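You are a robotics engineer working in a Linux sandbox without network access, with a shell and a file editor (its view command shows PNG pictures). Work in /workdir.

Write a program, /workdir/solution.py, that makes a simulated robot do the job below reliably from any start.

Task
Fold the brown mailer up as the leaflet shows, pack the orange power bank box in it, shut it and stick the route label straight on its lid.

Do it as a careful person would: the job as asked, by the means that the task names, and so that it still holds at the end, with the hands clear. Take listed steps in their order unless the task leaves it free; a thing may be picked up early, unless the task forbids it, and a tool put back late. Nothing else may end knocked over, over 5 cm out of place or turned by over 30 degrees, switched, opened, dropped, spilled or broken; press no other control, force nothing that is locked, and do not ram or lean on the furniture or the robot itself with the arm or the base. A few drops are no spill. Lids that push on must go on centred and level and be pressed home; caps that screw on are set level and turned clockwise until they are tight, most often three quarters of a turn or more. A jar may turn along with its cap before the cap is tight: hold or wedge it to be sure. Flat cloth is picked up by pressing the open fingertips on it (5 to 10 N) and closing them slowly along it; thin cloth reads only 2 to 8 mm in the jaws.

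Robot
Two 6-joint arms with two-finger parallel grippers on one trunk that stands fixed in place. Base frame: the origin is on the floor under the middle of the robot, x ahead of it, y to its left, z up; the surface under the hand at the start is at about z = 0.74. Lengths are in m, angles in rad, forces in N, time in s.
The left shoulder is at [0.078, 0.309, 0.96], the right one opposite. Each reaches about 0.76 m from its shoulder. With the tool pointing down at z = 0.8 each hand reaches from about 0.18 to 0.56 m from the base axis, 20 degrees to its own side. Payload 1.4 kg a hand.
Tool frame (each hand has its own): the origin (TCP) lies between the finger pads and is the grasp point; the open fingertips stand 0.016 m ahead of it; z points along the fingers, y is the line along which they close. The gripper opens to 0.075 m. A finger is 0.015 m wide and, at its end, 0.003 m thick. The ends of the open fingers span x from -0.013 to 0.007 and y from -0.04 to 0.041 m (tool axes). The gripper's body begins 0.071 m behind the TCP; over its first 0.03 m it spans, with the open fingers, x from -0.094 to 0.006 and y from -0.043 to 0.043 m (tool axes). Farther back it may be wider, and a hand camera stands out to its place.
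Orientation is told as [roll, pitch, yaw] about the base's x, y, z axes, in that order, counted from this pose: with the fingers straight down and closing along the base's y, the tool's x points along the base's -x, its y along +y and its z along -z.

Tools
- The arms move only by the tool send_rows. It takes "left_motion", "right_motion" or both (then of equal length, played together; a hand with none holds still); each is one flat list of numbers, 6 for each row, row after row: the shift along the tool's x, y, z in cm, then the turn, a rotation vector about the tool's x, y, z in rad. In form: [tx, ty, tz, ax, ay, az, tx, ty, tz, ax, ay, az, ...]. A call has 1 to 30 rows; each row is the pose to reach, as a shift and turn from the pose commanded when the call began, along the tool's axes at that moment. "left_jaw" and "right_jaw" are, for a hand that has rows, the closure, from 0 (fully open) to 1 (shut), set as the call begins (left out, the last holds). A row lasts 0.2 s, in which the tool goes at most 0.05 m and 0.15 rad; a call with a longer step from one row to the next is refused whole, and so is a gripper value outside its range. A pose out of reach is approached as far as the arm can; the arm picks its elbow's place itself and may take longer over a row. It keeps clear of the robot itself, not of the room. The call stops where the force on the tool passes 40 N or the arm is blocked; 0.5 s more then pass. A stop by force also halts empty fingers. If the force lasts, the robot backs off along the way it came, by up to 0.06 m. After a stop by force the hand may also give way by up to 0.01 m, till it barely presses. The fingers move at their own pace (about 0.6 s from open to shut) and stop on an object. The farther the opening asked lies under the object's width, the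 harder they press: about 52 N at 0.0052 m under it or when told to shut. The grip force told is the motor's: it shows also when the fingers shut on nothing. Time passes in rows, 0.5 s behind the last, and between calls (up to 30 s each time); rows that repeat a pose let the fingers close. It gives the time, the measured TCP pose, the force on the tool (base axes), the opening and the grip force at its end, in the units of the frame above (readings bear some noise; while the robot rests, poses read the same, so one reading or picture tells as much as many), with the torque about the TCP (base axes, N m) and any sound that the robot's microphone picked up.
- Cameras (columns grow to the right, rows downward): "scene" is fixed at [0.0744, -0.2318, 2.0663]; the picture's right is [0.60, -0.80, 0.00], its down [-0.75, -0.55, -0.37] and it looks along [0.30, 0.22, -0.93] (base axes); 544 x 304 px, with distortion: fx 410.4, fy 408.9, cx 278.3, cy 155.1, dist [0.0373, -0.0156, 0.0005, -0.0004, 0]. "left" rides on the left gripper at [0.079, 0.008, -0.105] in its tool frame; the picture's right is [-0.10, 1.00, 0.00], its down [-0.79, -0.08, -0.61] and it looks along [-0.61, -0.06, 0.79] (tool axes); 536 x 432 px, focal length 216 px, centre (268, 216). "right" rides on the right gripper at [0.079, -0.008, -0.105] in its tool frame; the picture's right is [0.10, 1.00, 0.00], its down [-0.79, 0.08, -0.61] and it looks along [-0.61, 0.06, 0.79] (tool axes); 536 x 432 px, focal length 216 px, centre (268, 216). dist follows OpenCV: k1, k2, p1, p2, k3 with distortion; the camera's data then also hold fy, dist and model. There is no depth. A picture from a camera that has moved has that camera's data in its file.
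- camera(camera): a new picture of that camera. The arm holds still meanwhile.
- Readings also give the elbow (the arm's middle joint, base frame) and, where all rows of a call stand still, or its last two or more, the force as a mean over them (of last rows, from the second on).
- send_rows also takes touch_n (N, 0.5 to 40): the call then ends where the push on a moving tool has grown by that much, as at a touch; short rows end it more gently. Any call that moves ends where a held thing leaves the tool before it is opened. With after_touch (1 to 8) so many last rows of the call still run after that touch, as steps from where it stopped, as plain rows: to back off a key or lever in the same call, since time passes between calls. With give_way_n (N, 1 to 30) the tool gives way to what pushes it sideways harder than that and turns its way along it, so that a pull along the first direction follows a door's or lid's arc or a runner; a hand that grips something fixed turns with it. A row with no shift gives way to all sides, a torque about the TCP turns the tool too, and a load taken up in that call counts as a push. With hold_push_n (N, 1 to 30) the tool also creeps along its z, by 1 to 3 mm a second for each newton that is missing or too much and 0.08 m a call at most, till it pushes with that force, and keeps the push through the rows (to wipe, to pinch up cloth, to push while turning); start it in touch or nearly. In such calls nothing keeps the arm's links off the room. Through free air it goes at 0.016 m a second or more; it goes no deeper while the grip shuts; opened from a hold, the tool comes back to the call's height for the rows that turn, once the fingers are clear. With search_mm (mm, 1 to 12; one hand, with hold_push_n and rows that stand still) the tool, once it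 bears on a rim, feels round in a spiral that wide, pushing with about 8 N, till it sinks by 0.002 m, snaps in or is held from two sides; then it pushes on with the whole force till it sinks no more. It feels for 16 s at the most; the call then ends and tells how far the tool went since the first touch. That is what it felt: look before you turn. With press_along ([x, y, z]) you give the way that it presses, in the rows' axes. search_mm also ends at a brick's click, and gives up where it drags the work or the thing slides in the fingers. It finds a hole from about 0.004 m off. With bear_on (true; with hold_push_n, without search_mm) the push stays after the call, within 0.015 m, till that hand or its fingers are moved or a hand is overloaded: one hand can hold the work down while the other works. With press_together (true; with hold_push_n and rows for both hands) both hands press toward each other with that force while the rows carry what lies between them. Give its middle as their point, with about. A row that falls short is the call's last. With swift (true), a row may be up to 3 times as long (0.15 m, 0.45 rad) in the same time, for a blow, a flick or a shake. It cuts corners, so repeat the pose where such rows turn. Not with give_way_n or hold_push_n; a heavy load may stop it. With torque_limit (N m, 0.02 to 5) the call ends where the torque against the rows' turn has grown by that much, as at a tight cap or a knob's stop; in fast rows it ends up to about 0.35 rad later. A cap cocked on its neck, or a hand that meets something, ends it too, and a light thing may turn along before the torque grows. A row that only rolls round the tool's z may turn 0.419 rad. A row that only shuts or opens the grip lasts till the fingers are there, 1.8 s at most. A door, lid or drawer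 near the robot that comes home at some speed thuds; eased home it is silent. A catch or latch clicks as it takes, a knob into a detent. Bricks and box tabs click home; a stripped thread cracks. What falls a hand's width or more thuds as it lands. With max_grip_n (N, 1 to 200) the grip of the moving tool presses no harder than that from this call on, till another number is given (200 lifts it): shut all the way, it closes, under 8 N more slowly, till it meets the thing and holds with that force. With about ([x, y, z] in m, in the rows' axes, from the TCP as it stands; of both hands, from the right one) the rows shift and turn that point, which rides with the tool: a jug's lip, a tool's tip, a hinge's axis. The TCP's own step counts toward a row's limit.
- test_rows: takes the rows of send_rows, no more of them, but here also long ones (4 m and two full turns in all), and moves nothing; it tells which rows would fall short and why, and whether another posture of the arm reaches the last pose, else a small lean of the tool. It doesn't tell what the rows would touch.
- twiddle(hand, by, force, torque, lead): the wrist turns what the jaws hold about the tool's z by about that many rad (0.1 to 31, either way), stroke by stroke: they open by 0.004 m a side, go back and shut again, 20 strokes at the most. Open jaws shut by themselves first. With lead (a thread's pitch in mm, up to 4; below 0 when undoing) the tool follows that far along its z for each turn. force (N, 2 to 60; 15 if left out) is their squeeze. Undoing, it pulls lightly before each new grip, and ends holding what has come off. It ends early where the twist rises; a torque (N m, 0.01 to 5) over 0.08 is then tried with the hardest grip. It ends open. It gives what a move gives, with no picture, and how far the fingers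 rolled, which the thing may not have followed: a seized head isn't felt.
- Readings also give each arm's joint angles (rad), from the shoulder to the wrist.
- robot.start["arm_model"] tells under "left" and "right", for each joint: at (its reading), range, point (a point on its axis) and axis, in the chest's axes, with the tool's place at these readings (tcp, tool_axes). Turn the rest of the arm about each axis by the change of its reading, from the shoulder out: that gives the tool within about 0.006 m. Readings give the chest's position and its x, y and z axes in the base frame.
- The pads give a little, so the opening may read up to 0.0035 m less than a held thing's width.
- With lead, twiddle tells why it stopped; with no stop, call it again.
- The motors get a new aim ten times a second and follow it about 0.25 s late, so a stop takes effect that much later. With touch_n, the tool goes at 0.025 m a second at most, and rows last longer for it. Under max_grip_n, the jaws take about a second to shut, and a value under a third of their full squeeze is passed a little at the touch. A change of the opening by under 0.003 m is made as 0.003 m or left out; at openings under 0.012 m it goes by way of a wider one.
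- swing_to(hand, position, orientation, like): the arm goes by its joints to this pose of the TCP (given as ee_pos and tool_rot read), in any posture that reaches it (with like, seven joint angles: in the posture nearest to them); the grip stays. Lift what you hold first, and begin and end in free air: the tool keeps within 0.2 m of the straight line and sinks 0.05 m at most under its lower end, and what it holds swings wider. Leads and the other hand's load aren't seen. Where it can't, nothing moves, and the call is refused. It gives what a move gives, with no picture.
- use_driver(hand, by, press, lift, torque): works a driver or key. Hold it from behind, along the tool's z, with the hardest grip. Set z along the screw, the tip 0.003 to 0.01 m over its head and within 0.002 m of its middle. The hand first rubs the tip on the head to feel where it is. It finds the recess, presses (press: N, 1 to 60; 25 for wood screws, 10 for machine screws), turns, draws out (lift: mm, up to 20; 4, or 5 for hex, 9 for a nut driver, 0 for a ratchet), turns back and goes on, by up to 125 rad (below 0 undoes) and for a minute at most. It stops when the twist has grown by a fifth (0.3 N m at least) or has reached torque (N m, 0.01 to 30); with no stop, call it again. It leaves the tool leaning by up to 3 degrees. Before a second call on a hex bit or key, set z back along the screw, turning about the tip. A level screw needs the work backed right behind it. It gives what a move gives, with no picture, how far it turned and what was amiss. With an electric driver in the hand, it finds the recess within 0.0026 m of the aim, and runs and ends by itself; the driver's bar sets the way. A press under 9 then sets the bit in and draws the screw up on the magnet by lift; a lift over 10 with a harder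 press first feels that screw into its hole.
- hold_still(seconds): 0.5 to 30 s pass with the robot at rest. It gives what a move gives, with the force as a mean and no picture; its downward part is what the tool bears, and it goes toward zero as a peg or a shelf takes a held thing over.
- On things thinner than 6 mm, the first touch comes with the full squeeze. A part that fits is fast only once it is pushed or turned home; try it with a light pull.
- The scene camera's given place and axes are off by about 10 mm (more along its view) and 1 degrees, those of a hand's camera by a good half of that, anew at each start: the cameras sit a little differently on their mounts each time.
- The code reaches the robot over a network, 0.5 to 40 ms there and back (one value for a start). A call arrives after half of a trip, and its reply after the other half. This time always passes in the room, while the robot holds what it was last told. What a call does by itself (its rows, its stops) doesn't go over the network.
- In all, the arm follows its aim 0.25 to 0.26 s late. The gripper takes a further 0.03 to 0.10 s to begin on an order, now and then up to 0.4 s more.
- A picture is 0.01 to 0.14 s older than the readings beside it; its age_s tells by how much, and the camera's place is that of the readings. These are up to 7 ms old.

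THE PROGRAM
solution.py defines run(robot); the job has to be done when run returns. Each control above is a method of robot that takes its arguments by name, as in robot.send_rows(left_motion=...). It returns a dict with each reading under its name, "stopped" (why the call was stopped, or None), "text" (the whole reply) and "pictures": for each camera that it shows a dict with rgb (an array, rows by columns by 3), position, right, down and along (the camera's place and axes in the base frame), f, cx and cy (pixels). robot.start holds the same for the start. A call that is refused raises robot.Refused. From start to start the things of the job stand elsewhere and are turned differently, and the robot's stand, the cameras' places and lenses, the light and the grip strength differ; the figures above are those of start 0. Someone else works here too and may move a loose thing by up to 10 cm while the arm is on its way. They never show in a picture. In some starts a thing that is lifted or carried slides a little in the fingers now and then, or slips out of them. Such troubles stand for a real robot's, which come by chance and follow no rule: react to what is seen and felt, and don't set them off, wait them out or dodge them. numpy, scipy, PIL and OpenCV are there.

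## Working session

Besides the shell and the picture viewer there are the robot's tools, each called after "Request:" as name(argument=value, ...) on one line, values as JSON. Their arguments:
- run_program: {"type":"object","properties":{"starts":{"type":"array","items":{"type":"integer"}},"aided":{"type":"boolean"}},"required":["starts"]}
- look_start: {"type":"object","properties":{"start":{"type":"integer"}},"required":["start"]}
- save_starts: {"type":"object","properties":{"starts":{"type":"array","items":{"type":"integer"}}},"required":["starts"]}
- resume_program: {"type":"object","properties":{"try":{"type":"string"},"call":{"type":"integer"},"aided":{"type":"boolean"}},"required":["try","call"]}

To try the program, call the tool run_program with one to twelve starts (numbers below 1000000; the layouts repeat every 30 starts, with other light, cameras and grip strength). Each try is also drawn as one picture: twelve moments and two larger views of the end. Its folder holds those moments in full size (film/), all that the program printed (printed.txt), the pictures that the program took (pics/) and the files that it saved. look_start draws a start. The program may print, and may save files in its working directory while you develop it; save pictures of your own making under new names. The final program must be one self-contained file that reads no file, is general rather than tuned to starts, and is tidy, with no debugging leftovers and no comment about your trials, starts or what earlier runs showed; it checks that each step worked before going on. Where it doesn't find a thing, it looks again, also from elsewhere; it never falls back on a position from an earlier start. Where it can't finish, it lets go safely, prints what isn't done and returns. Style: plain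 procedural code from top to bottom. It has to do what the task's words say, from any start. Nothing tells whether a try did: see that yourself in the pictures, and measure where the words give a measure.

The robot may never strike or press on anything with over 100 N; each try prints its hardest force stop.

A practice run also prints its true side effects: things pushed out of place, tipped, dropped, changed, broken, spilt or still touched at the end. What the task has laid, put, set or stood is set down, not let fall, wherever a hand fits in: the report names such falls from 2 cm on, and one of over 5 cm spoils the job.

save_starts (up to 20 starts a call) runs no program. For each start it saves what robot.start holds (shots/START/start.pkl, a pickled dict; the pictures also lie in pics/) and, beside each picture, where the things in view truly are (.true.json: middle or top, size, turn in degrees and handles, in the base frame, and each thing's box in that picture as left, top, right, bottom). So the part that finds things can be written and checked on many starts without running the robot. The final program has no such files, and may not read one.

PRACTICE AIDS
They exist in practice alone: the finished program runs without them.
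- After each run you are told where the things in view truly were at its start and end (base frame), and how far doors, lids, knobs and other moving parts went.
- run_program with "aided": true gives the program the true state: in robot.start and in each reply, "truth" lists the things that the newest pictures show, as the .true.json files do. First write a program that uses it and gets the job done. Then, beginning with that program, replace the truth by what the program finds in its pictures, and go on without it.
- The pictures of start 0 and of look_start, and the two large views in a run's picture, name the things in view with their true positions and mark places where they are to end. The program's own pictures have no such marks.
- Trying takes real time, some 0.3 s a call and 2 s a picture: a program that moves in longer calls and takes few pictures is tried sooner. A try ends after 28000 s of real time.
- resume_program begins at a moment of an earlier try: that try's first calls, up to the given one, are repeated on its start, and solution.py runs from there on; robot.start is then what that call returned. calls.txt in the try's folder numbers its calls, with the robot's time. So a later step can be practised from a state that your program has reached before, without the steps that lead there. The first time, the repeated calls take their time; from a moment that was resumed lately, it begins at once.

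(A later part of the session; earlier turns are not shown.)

```bash
cd /workdir; cat src/l_lid.py src/m_label.py src/n_run.py; cat harness.py
```

```text
# ---------------------------------------------------------------- the wings, the tuck flap and the lid
# One hand holds the lid by its tuck flap, and so folds that, while the other pushes a wing in.

LID = 99.7
# Shutting: the angles of the lid and the tuck flap, then how far up each the fingers bear, and how hard.
SHUTTING = ((25, 76, 46, 0, 31, 1.8), (44, 87, 46, 0, 31, 2.5), (50, 98, 46, 1.5, 32, 3), (53, 108, 46, 3.2, 34, 3.7),
            (54, 117, 46, 4.5, 36, 4), (61, 117, 46, 4.8, 35, 4), (68, 112, 46, 4.5, 33, 3.5))


def aimed(m, hand, p, bearing, rise, roll, push=(0, 0, 0)):
    """A shut fingertip at p. The hand stands toward a bearing in the mailer's frame, and its wrist is rolled so far."""
    fingers = -rotated(m.box[:3, :3], cos(rise) * (cos(bearing) * X + sin(bearing) * Y) + sin(rise) * Z)
    wrist = p - fingers * (TIP[2] + LINKS[5, 2]) - S.arm[hand].foot[:3, 3]
    return way(p, pointing(fingers, np.cross(np.cross(Z, wrist), fingers), roll), push=push)


def tuck_way(m, along, side, lean, tuck, lid, press=0, height=28):
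    """Gripping the tuck flap, with it and the lid at some angles, and pressing the mailer onto the table."""
    grip = way(along * Y + LID * ray(lid) + height * ray(lid + tuck), across(lid + tuck, side, lean),
               push=-press * (cos(lid) * X + 0.6 * sin(lid) * Z))
    return placed(crease_frame(m, 'lid'), [grip])[0]


def beside_tuck(m, along, side, lean, tuck, lid):
    return shifted(tuck_way(m, along, side, lean, tuck, lid, height=58), back=8 + np.abs(lean) / 3)


def tuck_ways(m, slant, lid, tuck, **grip):
    begin = m.folds['tuck'] + 1.2 * slant, m.folds['lid'] - 0.2 * slant
    ways = [beside_tuck(m, **grip, tuck=begin[0], lid=begin[1]), tuck_way(m, **grip, tuck=begin[0], lid=begin[1])]
    for share in np.linspace(0, 1, 6):
        angles = mix(m.folds['tuck'] + slant, tuck, share), mix(m.folds['lid'], lid, share)
        press = np.minimum(min(6.5, 25 * share), 4.6 / np.maximum(0.3, sin(sum(angles))))
        ways.append(tuck_way(m, **grip, tuck=angles[0], lid=angles[1], press=press))
    return ways


def untuck_ways(m, last, lid, tuck, **grip):
    """Easing the tuck flap back before it is let go; the last time, the lid is pulled up on the way."""
    rest = 0.735 * tuck - 18
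    angles = [(85, -3, 4.5), (68, 12, 3.5), (58, 28, 2), (62, 8, 1)] if last else [(rest + 20, lid, 4), (rest, lid, 0)]
    return [tuck_way(m, **grip, tuck=a, lid=b, press=press) for a, b, press in angles] + [
        beside_tuck(m, **grip, tuck=angles[-1][0], lid=angles[-1][1])]


def plan_tuck(m, mark):
    hand, last = OTHER[WORKER[mark]], m.folds['wing' + OPPOSITE[mark]] > 70

    def rooms(slant, **k):
        ways = tuck_ways(m, slant, **k)
        return [ease(hand, ways + untuck_ways(m, last, **k), 10, blocks_of(m, 'front', 'outer')),
                ease(hand, ways[:2], 60, blocks_of(m, 'wing', 'lid')),
                ease(hand, ways[-1:], 3, blocks_of(folded(m, {'lid': -16}), 'wing', 'lid'))]
    return search(rooms, 14, along=(-35, 0, 35), side=[1, -1], lean=(-60, 0, 60), slant=(0, 5, 38), lid=(-22, -16, -10),
                  tuck=(104, 108, 112) if last else (60, 90, 105))


def wing_ways(m, mark, bearing_out, rise_out, roll_out, bearing, rise, roll):
    sign, T, begin = SIGN[mark], m.poses['lid'], min(m.folds['wing' + mark], 30)
    root = apply(T, [sign * 76.8, 162.5, 1.5])

    def toward(angle):
        return T[:3, :3] @ (sign * cos(angle) * X + sin(angle) * Z)

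    def at(p, share, push=(0, 0, 0)):
        return aimed(m, WORKER[mark], root + p, 90 - sign * (90 + mix(bearing_out, bearing, share)),
                     mix(rise_out, rise, share), mix(roll_out, roll, share), push)

    return [at(far * toward(begin) + behind * toward(begin - 90), 0) for far, behind in ((85, 22), (40, 16))] + [
        at(37 * toward(angle) + 6 * toward(angle - 90), np.clip((angle - 30) / 110, 0, 1), toward(angle + 90) * angle / 70)
        for angle in [(begin + 40) / 2, *np.linspace(40, 155, 6)]]


def plan_wing(m, mark, holding):
    """`holding` is how the other hand holds the tuck flap."""
    m = folded(m, {name: holding[name] for name in ('lid', 'tuck')})
    around = (blocks_of(m, 'lid', 'tuck', 'outer', 'top', 'front'),
              balls_at(OTHER[WORKER[mark]], tuck_ways(m, **holding)[-1], 3))
    return search(lambda **k: [ease(WORKER[mark], wing_ways(m, mark, **k), 0, *around) + 4], 14, bearing_out=(-25, -5, 8),
                  rise_out=(10, 30, 60), roll_out=(-110, 0, 110), bearing=(0, 20, 50), rise=(0, 20, 50), roll=(-110, 0, 110))


def fold_wing(mark):
    hand, holder, name = WORKER[mark], OTHER[WORKER[mark]], 'wing' + mark
    holding, last = agreed(plan_tuck(S.mailer, mark)), S.mailer.folds['wing' + OPPOSITE[mark]] > 70
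    park(hand)
    ways = approach(holder, lambda m: tuck_ways(m, **holding), 60)
    move({holder: ways[:2]}, 60)
    move({holder: ways[2:3]}, 30, {holder: 25})
    grasp(holder, 25, 1, 6)
    move({holder: ways[3:]}, 70)
    held = S.mailer = folded(S.mailer, {name: holding[name] for name in ('lid', 'tuck')})
    k = agreed(plan_wing(S.mailer, mark, holding))
    reach(hand, wing_ways(S.mailer, mark, **k), 0)
    observe({'lid': (holding['lid'], 5)}, 7)
    ways = wing_ways(S.mailer, mark, **k)
    move({hand: ways[:5]}, 70)
    drive({hand: ways[5:] + ways[-1:]}, 10)
    wait(7)
    move({hand: [ways[7], ways[6], shifted(ways[5]), shifted(ways[5], 45 * SIGN[mark] * S.mailer.box[:3, 0])]}, 70)
    ways = untuck_ways(held, last, **{name: value for name, value in holding.items() if name != 'slant'})
    move({holder: ways[:-1]}, 60)
    set_jaws(holder, 24, 200)
    S.arm[holder].busy = False
    move({holder: ways[-1:]})
    observe({name: (85, 20), 'tuck': (0.735 * holding['tuck'] - 17, 8), 'lid': (4 if last else -16, 7)}, 5, HANDS)


def lid_ways(m, bearing, rise, roll):
    """The left fingertip follows the lid down and keeps it from rising; at last it presses it home."""
    F = crease_frame(m, 'lid')
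    steps = [(m.folds['lid'], 46, 0, 18)] + [(lid, far, push, 2.5 if push else 7) for lid, _, far, push, _, _ in SHUTTING]
    return [aimed(m, 'left', apply(F, 35 * Y + far * ray(lid) + off * ray(lid - 90)), bearing, rise, roll,
                  push * F[:3, :3] @ ray(lid + 90)) for lid, far, push, off in steps + [(79, 47, 4, 2.5), (90, 48, 8, 1.5)]]


def tuck_in_ways(m, bearing, rise, roll):
    """The right fingertip pulls the lid down by its tuck flap, and bends that in till it is past the front wall."""
    F, begin = crease_frame(m, 'lid'), (m.folds['lid'], m.folds['tuck'])
    steps = [(*begin, 33, 0, 22), (*begin, 31, 0, 5)] + [(lid, tuck, far, push, 4.5) for lid, tuck, _, _, far, push in SHUTTING]
    ways = [aimed(m, 'right', apply(F, 15 * Y + LID * ray(lid) + far * ray(lid + tuck) + off * ray(lid + tuck - 90)),
                  bearing, rise, roll, push * F[:3, :3] @ ray(lid + tuck + 90)) for lid, tuck, far, push, off in steps]
    return ways + [shifted(ways[-1], 22 * Z - 30 * m.box[:3, 1])]


def plan_shutting(m):
    stages = [blocks_of(folded(m, {'lid': lid, 'tuck': tuck})) for lid, tuck in
              ((m.folds['lid'], m.folds['tuck']), SHUTTING[0][:2], SHUTTING[-2][:2], (90, 90))]

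    def left_rooms(**k):
        ways = lid_ways(m, **k)
        return [ease('left', ways)] + [ease('left', [ways[i]], 0, blocks) for i, blocks in zip((0, 1, -4, -1), stages)]

    def right_rooms(**k):
        ways, others = tuck_in_ways(m, **k), lid_ways(m, **left.options)
        return [ease('right', ways)] + [ease('right', [ways[i]], 0, blocks, balls_at('left', others[j], 0))
                                        for i, j, blocks in zip((1, 2, -3), (0, 1, -4), stages)]

    left = search(left_rooms, bearing=(110, 170, 200), rise=(25, 50, 70), roll=(-110, 0, 110))
    right = search(right_rooms, bearing=(-50, -35, -20), rise=(38, 50, 65), roll=(-110, 0, 110))
    return SimpleNamespace(room=min(left.room, right.room), options=(left.options, right.options))


def shut_lid():
    left, right = agreed(plan_shutting(S.mailer))
    reach('left', lid_ways(S.mailer, **left), 0)
    S.arm['left'].busy = True
    tucking = approach('right', lambda m: tuck_in_ways(m, **right), 0)
    following = lid_ways(S.mailer, **left)
    move({'left': following[:1], 'right': tucking[:2]}, 50)
    drive({'left': following[1:-2], 'right': tucking[2:-1]}, 10, 40)
    move({'left': following[-2:-1], 'right': tucking[-1:]}, 40)
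    move({'left': following[-1:]}, 30)
    wait(8)
    move({'left': [shifted(following[-1], 45 * Z)]})
    S.arm['left'].busy = False
    observe({'lid': (88, 8), 'tuck': (88, 3)}, 10, HANDS)


def station_for_lid():
    def plan_wings(m, mark):
        m = folded(m, {'wing+': 90, 'tuck': 48, 'lid': -16}) if mark == '-' else m
        holding = plan_tuck(m, mark)
        return min(holding, plan_wing(m, mark, holding.options), key=lambda plan: plan.room)

    ready = {'wing+': 90, 'wing-': 90, 'tuck': 62, 'lid': 5}
    planners = [lambda m: plan_shutting(folded(m, ready)), lambda m: plan_label(folded(m, {**ready, 'lid': 90, 'tuck': 90}))]
    planners += [functools.partial(plan_wings, mark=mark) for mark in SIGN if S.mailer.folds['wing' + mark] < 70]
    if not S.packed:
        planners.append(lambda m: best_hand(plan_packing, m)[1])
    return station(S.mailer, np.array([425, 130, -82]), planners)


def work_on_lid():
    if not S.packed or S.failed_step:
        goal = station_for_lid()
        if goal is not S.mailer.box:
            return attempt(carry_by_side, goal)
    if S.arm['left'].busy:
        return attempt(let_go, 'left', 30, 65)
    if not S.packed:
        return attempt(pack_bank)
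    for mark in SIGN:
        if S.mailer.folds['wing' + mark] <= 70:
            return attempt(fold_wing, mark)
    attempt(shut_lid)


# ---------------------------------------------------------------- the label
# The right hand takes the label by its free end, sloping so that the far end meets the lid first. The left rubs it down.

SLOPE = 33
ON_LID = pose([21, -1, 61.5])       # in the mailer's frame, as the leaflet shows


def label_way(frame, bearing, side, depth, up, back=0, tilt=30):
    """The fingertips `depth` along a label from its free end, and `up` over it."""
    fingers, camera_side = sin(bearing) * X + cos(bearing) * Y, side * (cos(bearing) * X - sin(bearing) * Y)
    R = turn(X, -np.squeeze(tilt)) @ pointing(fingers, camera_side)
    return placed(frame, [shifted(way((depth - LABEL[1]) * Y + up * Z, R), back=back)])[0]


def picking_ways(label, tilt, **k):
    return [label_way(label, **k, depth=depth, up=up + 12 * cos(tilt), tilt=tilt) for depth, up in ((-12, -6.4), (14, -6.4), (14, 55))]


def laying_way(frame, slope, up=0, back=0, **k):
    """Holding the label at a slope, with its far end where it belongs."""
    return label_way(frame, **k, depth=74 - 64 * cos(slope), up=64 * sin(slope) + up, back=back)


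def rubbing_ways(m, x, y, bearing, rise, roll):
    ways = [aimed(m, 'left', apply(m.box, [x, y, ON_LID[2, 3] + up]), bearing, rise, roll, -press * Z)
            for up, press in ((9, 0), (0, 0), (0, 7), (9, 0))]
    return [shifted(ways[0], 20 * Z, 35)] + ways


def plan_label(m):
    label, frame = S.things['feeder'][0] @ inverse(FEEDER_AT), m.box @ ON_LID
    holding = search(lambda tilt, **k: [ease('right', picking_ways(label, tilt, **k), 24, at='feeder'), ease('right', [
        laying_way(frame, *how, **k) for how in ((SLOPE, 30), (8, 0), (8, 4, 35))], 10)],
        tilt=(30, 30, 50), bearing=(-28, 0, 28), side=[1, -1])
    tilt = holding.options.pop('tilt')
    other = balls_at('right', laying_way(frame, 8, 4, **holding.options), 12)
    rubbing = search(lambda **k: [ease('left', rubbing_ways(m, 21, 20, **k) + rubbing_ways(m, 21, 7, **k), 0, blocks_of(m), other) + 5,
                                  ease('left', rubbing_ways(m, 37, -28, **k)) + 5],
                     bearing=(100, 160, 200), rise=(45, 70, 85), roll=(-110, 0, 110))
    return SimpleNamespace(room=min(holding.room, rubbing.room), options=(tilt, holding.options, rubbing.options))


def see_label(near, stages):
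    """Look at the label from over it with the left camera."""
    postures = looks_at('left', near[:3, 3], 170, 260, 50)
    cameras = (forward('left', postures) @ S.arm['left'].mount)[:, :3, 3]
    corners = apply(near, LABEL * [(1, 1, 0), (1, -1, 0), (-1, 1, 0), (-1, -1, 0)])
    costs = [hidden(eye, corners, balls_now('right')).sum() - 2 * unit(eye - near[:3, 3])[2] for eye in cameras]
    for i in np.argsort(costs + 0.1 * np.linalg.norm(postures - S.arm['left'].q, axis=1))[:2]:
        travel('left', postures[i], 0)
        seen = find_label(look('left'), near, stages)
        if seen is not None:
            return seen
    raise Failed('the label is not to be seen')


def stick_label():
    tilt, k, rubbing = agreed(plan_label(S.mailer))
    label = S.things['feeder'][0] @ inverse(FEEDER_AT)
    postures = looks_at('right', label[:3, 3], 150, 230, 50)
    begin = posture('right', pose_of(picking_ways(label, tilt, **k)[0]))
    travel('right', postures[np.linalg.norm(postures - begin, axis=1).argmin()], 24)
    label = find_label(look('right'), label, [(21, 3, 9, 3), (3, 0.5, 3, 0.5)])
    if label is None:
        S.things['feeder'] = (find(find_feeder, 'the label feeder') @ FEEDER_AT, FEEDER)
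        raise Failed('the label is not where it was')
    S.things['feeder'] = (label @ FEEDER_AT, FEEDER)
    ways = reach('right', picking_ways(label, tilt, **k), 24)
    settle('right')
    move({'right': ways[1:2]}, 40)
    settle('right')
    grasp('right', 15, -1, 3)
    move({'right': ways[2:]}, 40)
    sloping = pose([0, 37 - 37 * cos(SLOPE), 37 * sin(SLOPE)], turn(X, -SLOPE))
    held = inverse(pose_of(laying_way(np.eye(4), SLOPE, **k))) @ sloping
    S.arm['right'].load = np.c_[apply(held, [(-15, 18, 0), (15, 18, 0)]), [24, 24]]
    approach('right', lambda m: [laying_way(m.box @ ON_LID, SLOPE, 30, **k)], None)
    settle('right')
    held = inverse(tool_pose('right')) @ see_label(tool_pose('right') @ held, [(15, 3, 15, 3), (3, 0.5, 3, 0.5)])
    observe()
    frame = S.mailer.box @ ON_LID @ sloping @ inverse(pose_of(laying_way(np.eye(4), SLOPE, **k)) @ held)
    frame = pose([*frame[:2, 3], TABLE + ON_LID[2, 3]], turn(Z, yaw_of(frame)))
    S.arm['right'].load = NO_LOAD
    move({'right': [laying_way(frame, SLOPE, 12, **k)]}, 40)
    settle('right')
    reach('left', rubbing_ways(S.mailer, 21, 20, **rubbing), 0)
    S.labelled = True
    move({'right': [laying_way(frame, slope, **k) for slope in (SLOPE, 28, 21, 14, 8)]}, 30)
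    move({'left': rubbing_ways(S.mailer, 21, 20, **rubbing) + rubbing_ways(S.mailer, 21, 7, **rubbing)[1:4]}, 40)
    move({'right': [laying_way(frame, 8, 4, **k)]}, jaws={'right': 12}, max_grip_n=200)
    S.arm['right'].busy = False
    wait(0.5)
    move({'right': [laying_way(frame, 8, 4, 35, **k)]}, 30)
    move({'left': rubbing_ways(S.mailer, 21, 7, **rubbing)[1::-1]})


def rub_label():
    rubbing = agreed(plan_label(S.mailer))[2]
    for hand in HANDS:
        park(hand)
    observe()
    dabs = [rubbing_ways(S.mailer, 21 + x, y, **rubbing) for y in (-28, -5, 24) for x in (-16, 16)]
    reach('left', dabs[0], 0)
    move({'left': [w for ways in dabs for w in ways[1:]] + dabs[-1][:1]}, 60)
    S.rubbed = True


# ---------------------------------------------------------------- the job

def measure_up():
    for _ in range(3):
        try:
            return calibrate()
        except Failed as reason:
            print('Measuring up went wrong:', reason)
    raise Failed('the arms could not be calibrated')


def until(done, work, most, what, creases=()):
    """Work on one stage of the job, a step at a time, till it is seen to be done."""
    S.creases, S.last_step, S.failed_step = creases, None, None
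    for _ in range(most):
        if done():
            return
        work()
    if not done():
        raise Failed(what)


def fold_walls():
    until(bank_is_clear, lambda: attempt(park_bank), 5, 'the power bank box is in the way')
    until(lambda: S.mailer.folds['back'] > 86, work_on_walls, 22, 'the front and back walls are not up', ['front', 'back', 'lid'])


def fold_sides():
    for mark in '-+':
        creases = ['front', 'back'] + [kind + mark for kind in ('front ear', 'back ear', 'outer', 'top', 'inner')]
        until(lambda: S.locked[mark], lambda: work_on_side(mark), 16, 'a side wall is not rolled in', creases)
        if S.arm['right'].busy:
            attempt(let_go, 'right', 30, 55)


def pack_and_shut():
    until(lambda: S.mailer.folds['lid'] > 80, work_on_lid, 16, 'the mailer is not packed and shut', ['lid', 'tuck', 'wing+', 'wing-'])


def label_lid():
    until(lambda: S.labelled, lambda: attempt(stick_label), 3, 'the label is not on the lid')
    until(lambda: S.rubbed, lambda: attempt(rub_label), 2, 'the label is not rubbed down')


def do_job():
    fold_walls()
    fold_sides()
    pack_and_shut()
    label_lid()


def run(robot):
    wake_up(robot)
    S.locked, S.packed, S.labelled, S.rubbed = {'-': False, '+': False}, False, False, False
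    try:
        measure_up()
        do_job()
        print('Done.')
    except Failed as reason:
        print('Not done:', reason)
    for hand in HANDS:
        back_off(hand)
        try:
            park(hand)
        except Failed as reason:
            print('While parking:', reason)
"""dev only: logs against the truth, snapshots for resume"""
import pickle,glob,copy,sys,time,os,traceback,io
import core
from core import *
np.set_printoptions(precision=0,suppress=True,linewidth=200)
TN={'front':'front wall','back':'back wall','lid':'lid','tuck':'tuck flap'}
for m,s in (('+','right '),('-','left ')):
    for a,b in (('front ear','front ear'),('back ear','back ear'),('outer','outer wall'),('top','wall top'),('inner','inner wall'),('wing','lid wing')): TN[a+m]=s+b
def short(k): return (''.join(w[0] for w in k.split()) if ' ' in k else k[:2])+(k[-1] if k[-1] in '+-' else '')
def true_mailer(T):
    t=T['brown mailer']; return mailer(on_table(*np.array(t['centre'][:2])*1e3,t['yaw']),{k:T.get('brown mailer '+TN[k],{}).get('now',0.) for k in NAMES[1:]})
def I(a): return '('+','.join('%.0f'%v for v in np.ravel(a))+')'
D=SimpleNamespace(n=0,t=0,truth={},fresh=set(),pics=[],snaps={},last={},box=None,obs=[],moves=[],dry=False,stop=None)
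def log(*a):
    with open('log.txt','a') as f: print(*a,file=f)
def where():
    fr=[f for f in traceback.extract_stack() if f.filename.endswith('core.py')]
    fr=[f for f in fr if f.name not in ('run','do_job','until','attempt','<lambda>') and not f.name.startswith('work_on')]
    return '>'.join(f'{f.name}:{f.lineno}' for f in fr[:1])+''.join('>'+f.name for f in fr[1:] if f.name!='send')
def changes():
    if 'brown mailer' not in D.truth: return ''
    m=true_mailer(D.truth); out=[f'{short(k)}={v:.0f}' for k,v in m.folds.items() if abs(v-D.last.get(k,0))>1.5 and not D.last.update({k:v})]
    if D.box is None: D.box=m.box
    d=inverse(D.box)@m.box
    if np.abs(d[:2,3]).max()>2 or abs(yaw_of(d))>1.5: out.append('box'+I([*d[:2,3],yaw_of(d)])); D.box=m.box
    t=D.truth['brown mailer']
    if t['tilt']>1: out.append('tilt%d'%t['tilt'])
    for k,name in (('orange power bank box','bank'),('route label','label')):
        if k in D.truth:
            t=D.truth[k]; v=np.r_[np.array(t['centre'])*1e3,t['yaw'],t['tilt']]
            if np.abs(v-D.last.get(k,0)).max()>2.5: out.append(name+I(v)); D.last[k]=v
    return ' '.join(out)
class Spy:
    def __init__(s,rb): s.rb=rb; s.start=rb.start; s.Refused=rb.Refused; s.take(rb.start)
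    def take(s,r):
        if r.get('truth'): D.fresh={t['name'] for t in r['truth']}
        for t in r.get('truth',[]): D.truth[t['name']]=t
        D.t=r.get('t',D.t)
    def __getattr__(s,name):
        def f(**k):
            r=getattr(s.rb,name)(**k); D.n+=name!='test_rows'; s.take(r); notes=[l[:120] for l in r.get('text','').split('\n') if re.search('heard|out of reach|stopped',l)]
            hs=[h for h in HANDS if h+'_motion' in k]; tips=[]
            for h in hs:
                arm=S.arm[h]; keep=arm.read; arm.read=np.array(r[h+'_joint angles'])[JOINTS]
                if 'brown mailer' in D.truth: tips.append(h[0]+I(apply(inverse(true_mailer(D.truth).box)@tool_pose(h),TIP))+'e'+I(apply(tool_pose(h),TIP)-apply(forward(h,arm.q),TIP))+'g%.0f/%.0f'%(r[h+'_finger_gap']*1e3,r[h+'_finger_force']))
                D.moves.append(dict(n=D.n,hand=h,aim=arm.aim.copy(),lead=np.copy(arm.lead),read=arm.read,push=arm.push,where=where(),rows=len(k[h+'_motion'])//6,stop=r['stopped'])); L=np.abs(arm.aim+arm.lead-arm.read)
                if L.max()>.1 and tips: tips[-1]+=' L%d:%.0f'%(L.argmax(),L.max()*100)
                arm.read=keep
            c=changes()
            if name!='camera' or c: log(' ',D.n,where(),*tips,c,*notes)
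            if name=='camera':
                c=k['camera']; p=dict(r['pictures'][c]); p['rgb']=cv2.imencode('.png',np.asarray(p['rgb']))[1]
                D.pics.append(dict(n=D.n,camera=c,picture=p,T=S.scene if c=='scene' else tool_pose(c)@S.arm[c].mount,truth=copy.deepcopy(D.truth),fresh=set(D.fresh),where=where()))
            return r
        return f
def state():
    d={k:v for k,v in vars(S).items() if k not in ('robot','last_step','failed_step')}; d['arm']={h:SimpleNamespace(**{k:v for k,v in vars(a).items() if k!='lens'}) for h,a in S.arm.items()}
    return copy.deepcopy(d)
def snap(): D.snaps[D.n]=dict(S=state(),truth=copy.deepcopy(D.truth),t=D.t)
def save(): pickle.dump(D.snaps,open('snaps.pkl','wb')); pickle.dump(D.moves,open('moves.pkl','wb')); pickle.dump(dict(pics=D.pics,obs=D.obs),open('pics.pkl','wb'))
def wrap_fn(name,make): setattr(core,name,make(getattr(core,name)))
def errors():
    if 'brown mailer' not in D.truth: return ''
    t=true_mailer(D.truth); d=inverse(t.box)@S.mailer.box
    return 'err'+I([*d[:2,3],yaw_of(d)])+' '+' '.join(f"{short(k)}{v:.0f}/{S.mailer.folds[k]:.0f}"+('' if 'brown mailer '+TN[k] in D.fresh else '?') for k,v in t.folds.items() if abs(v-S.mailer.folds[k])>3.5 or k=='front' and v<30)
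class Stop(Exception): pass
def _attempt(f):
    def g(step,*a):
        if D.stop and D.stop(step.__name__,a): raise Stop()
        snap(); log('==',D.n,step.__name__,*[I([*x[:2,3],yaw_of(x)]) if np.ndim(x) else x for x in a],'at',I([*S.mailer.box[:2,3],yaw_of(S.mailer.box)]),'t=%.0f cpu=%.0f'%(D.t,time.process_time())); f(step,*a)
    return g
def _observe(f):
    def g(*a,**k):
        n=D.n
        try: f(*a,**k)
        finally: log('  obs',D.n,''.join(p['camera'][0] for p in D.pics if p['n']>n),errors())
    return g
def _track(f):
    def g(views,m,spread):
        r=f(views,m,spread); D.obs.append(dict(n=D.n,count=len(views),box=m.box,folds=m.folds,spread=spread,fit=(r.mailer.box,r.mailer.folds)))
        mf=[misfit(v,r.mailer) for v in views]
        if max(mf)>.02 or r.count<80: log('    fit',r.count,np.round(mf,3).tolist())
        return r
    return g
def _agreed(f):
    def g(p):
        os_=p.options if isinstance(p.options,tuple) else [p.options]
        log('    plan %.0f'%p.room,*[f'{k}={v:.0f}' for o in os_ for k,v in (o if isinstance(o,dict) else {'_':o}).items()]); return f(p)
    return g
def _solve(f):
    def g(s,t,b):
        r=f(s,t,b)
        if len(t)==2 and r>1.1: pickle.dump((s,t,b,S.arm),open('badcal.pkl','wb'))
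        if len(t)==2: log('    calibration',len(s),[v is not None for v in t.values()],'misfit %.2f'%r,errors())
        return r
    return g
def _print(*a): print(D.n,*a); log('!!',D.n,*a)
def install():
    for n,w in (('attempt',_attempt),('observe',_observe),('track_mailer',_track),('agreed',_agreed),('solve_calibration',_solve)): wrap_fn(n,w)
    core.print=_print
def stages(first):
    fs=[core.fold_walls,core.fold_sides,core.pack_and_shut,core.label_lid]
    return lambda: [f() for f in fs[first:]]
def main(robot,res=None,stop=None,job=None):
    install(); D.stop=stop; spy=Spy(robot)
    try:
        if not res: core.run(spy)
        else:
            d=pickle.load(open(f'/workdir/runs/{res[0]}/snaps.pkl','rb'))[res[1]]; D.n=res[1]; now=dict(D.truth); D.truth={**d['truth'],**now}
            st=pickle.load(open('/workdir/shots/%d/start.pkl'%(int(res[0].split('start')[1])%30),'rb'))
            vars(S).update(d['S']); S.robot=spy; S.last_step=S.failed_step=None
            for h in HANDS: S.arm[h].lens=view_of(st['pictures'][h],h,S.arm[h].mount)
            for a in S.arm.values():
                if res[0]<'077': a.friction=FRICTION
            old={h:S.arm[h].read for h in HANDS}; take_readings(robot.start); log('resumed: joints differ %.0f'%(max(np.abs(old[h]-S.arm[h].read).max() for h in HANDS)*1e3),errors())
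            try: (job or core.do_job)(); print('Done.')
            except Failed as e: _print('Not done:',e)
    except Stop: snap(); log('== stop',D.n,'t=%.0f cpu=%.0f'%(D.t,time.process_time()))
    finally:
        snap(); save(); log('end',D.n,'t=%.0f cpu=%.0f'%(D.t,time.process_time()))
        os.system('cp /workdir/core.py .')
```

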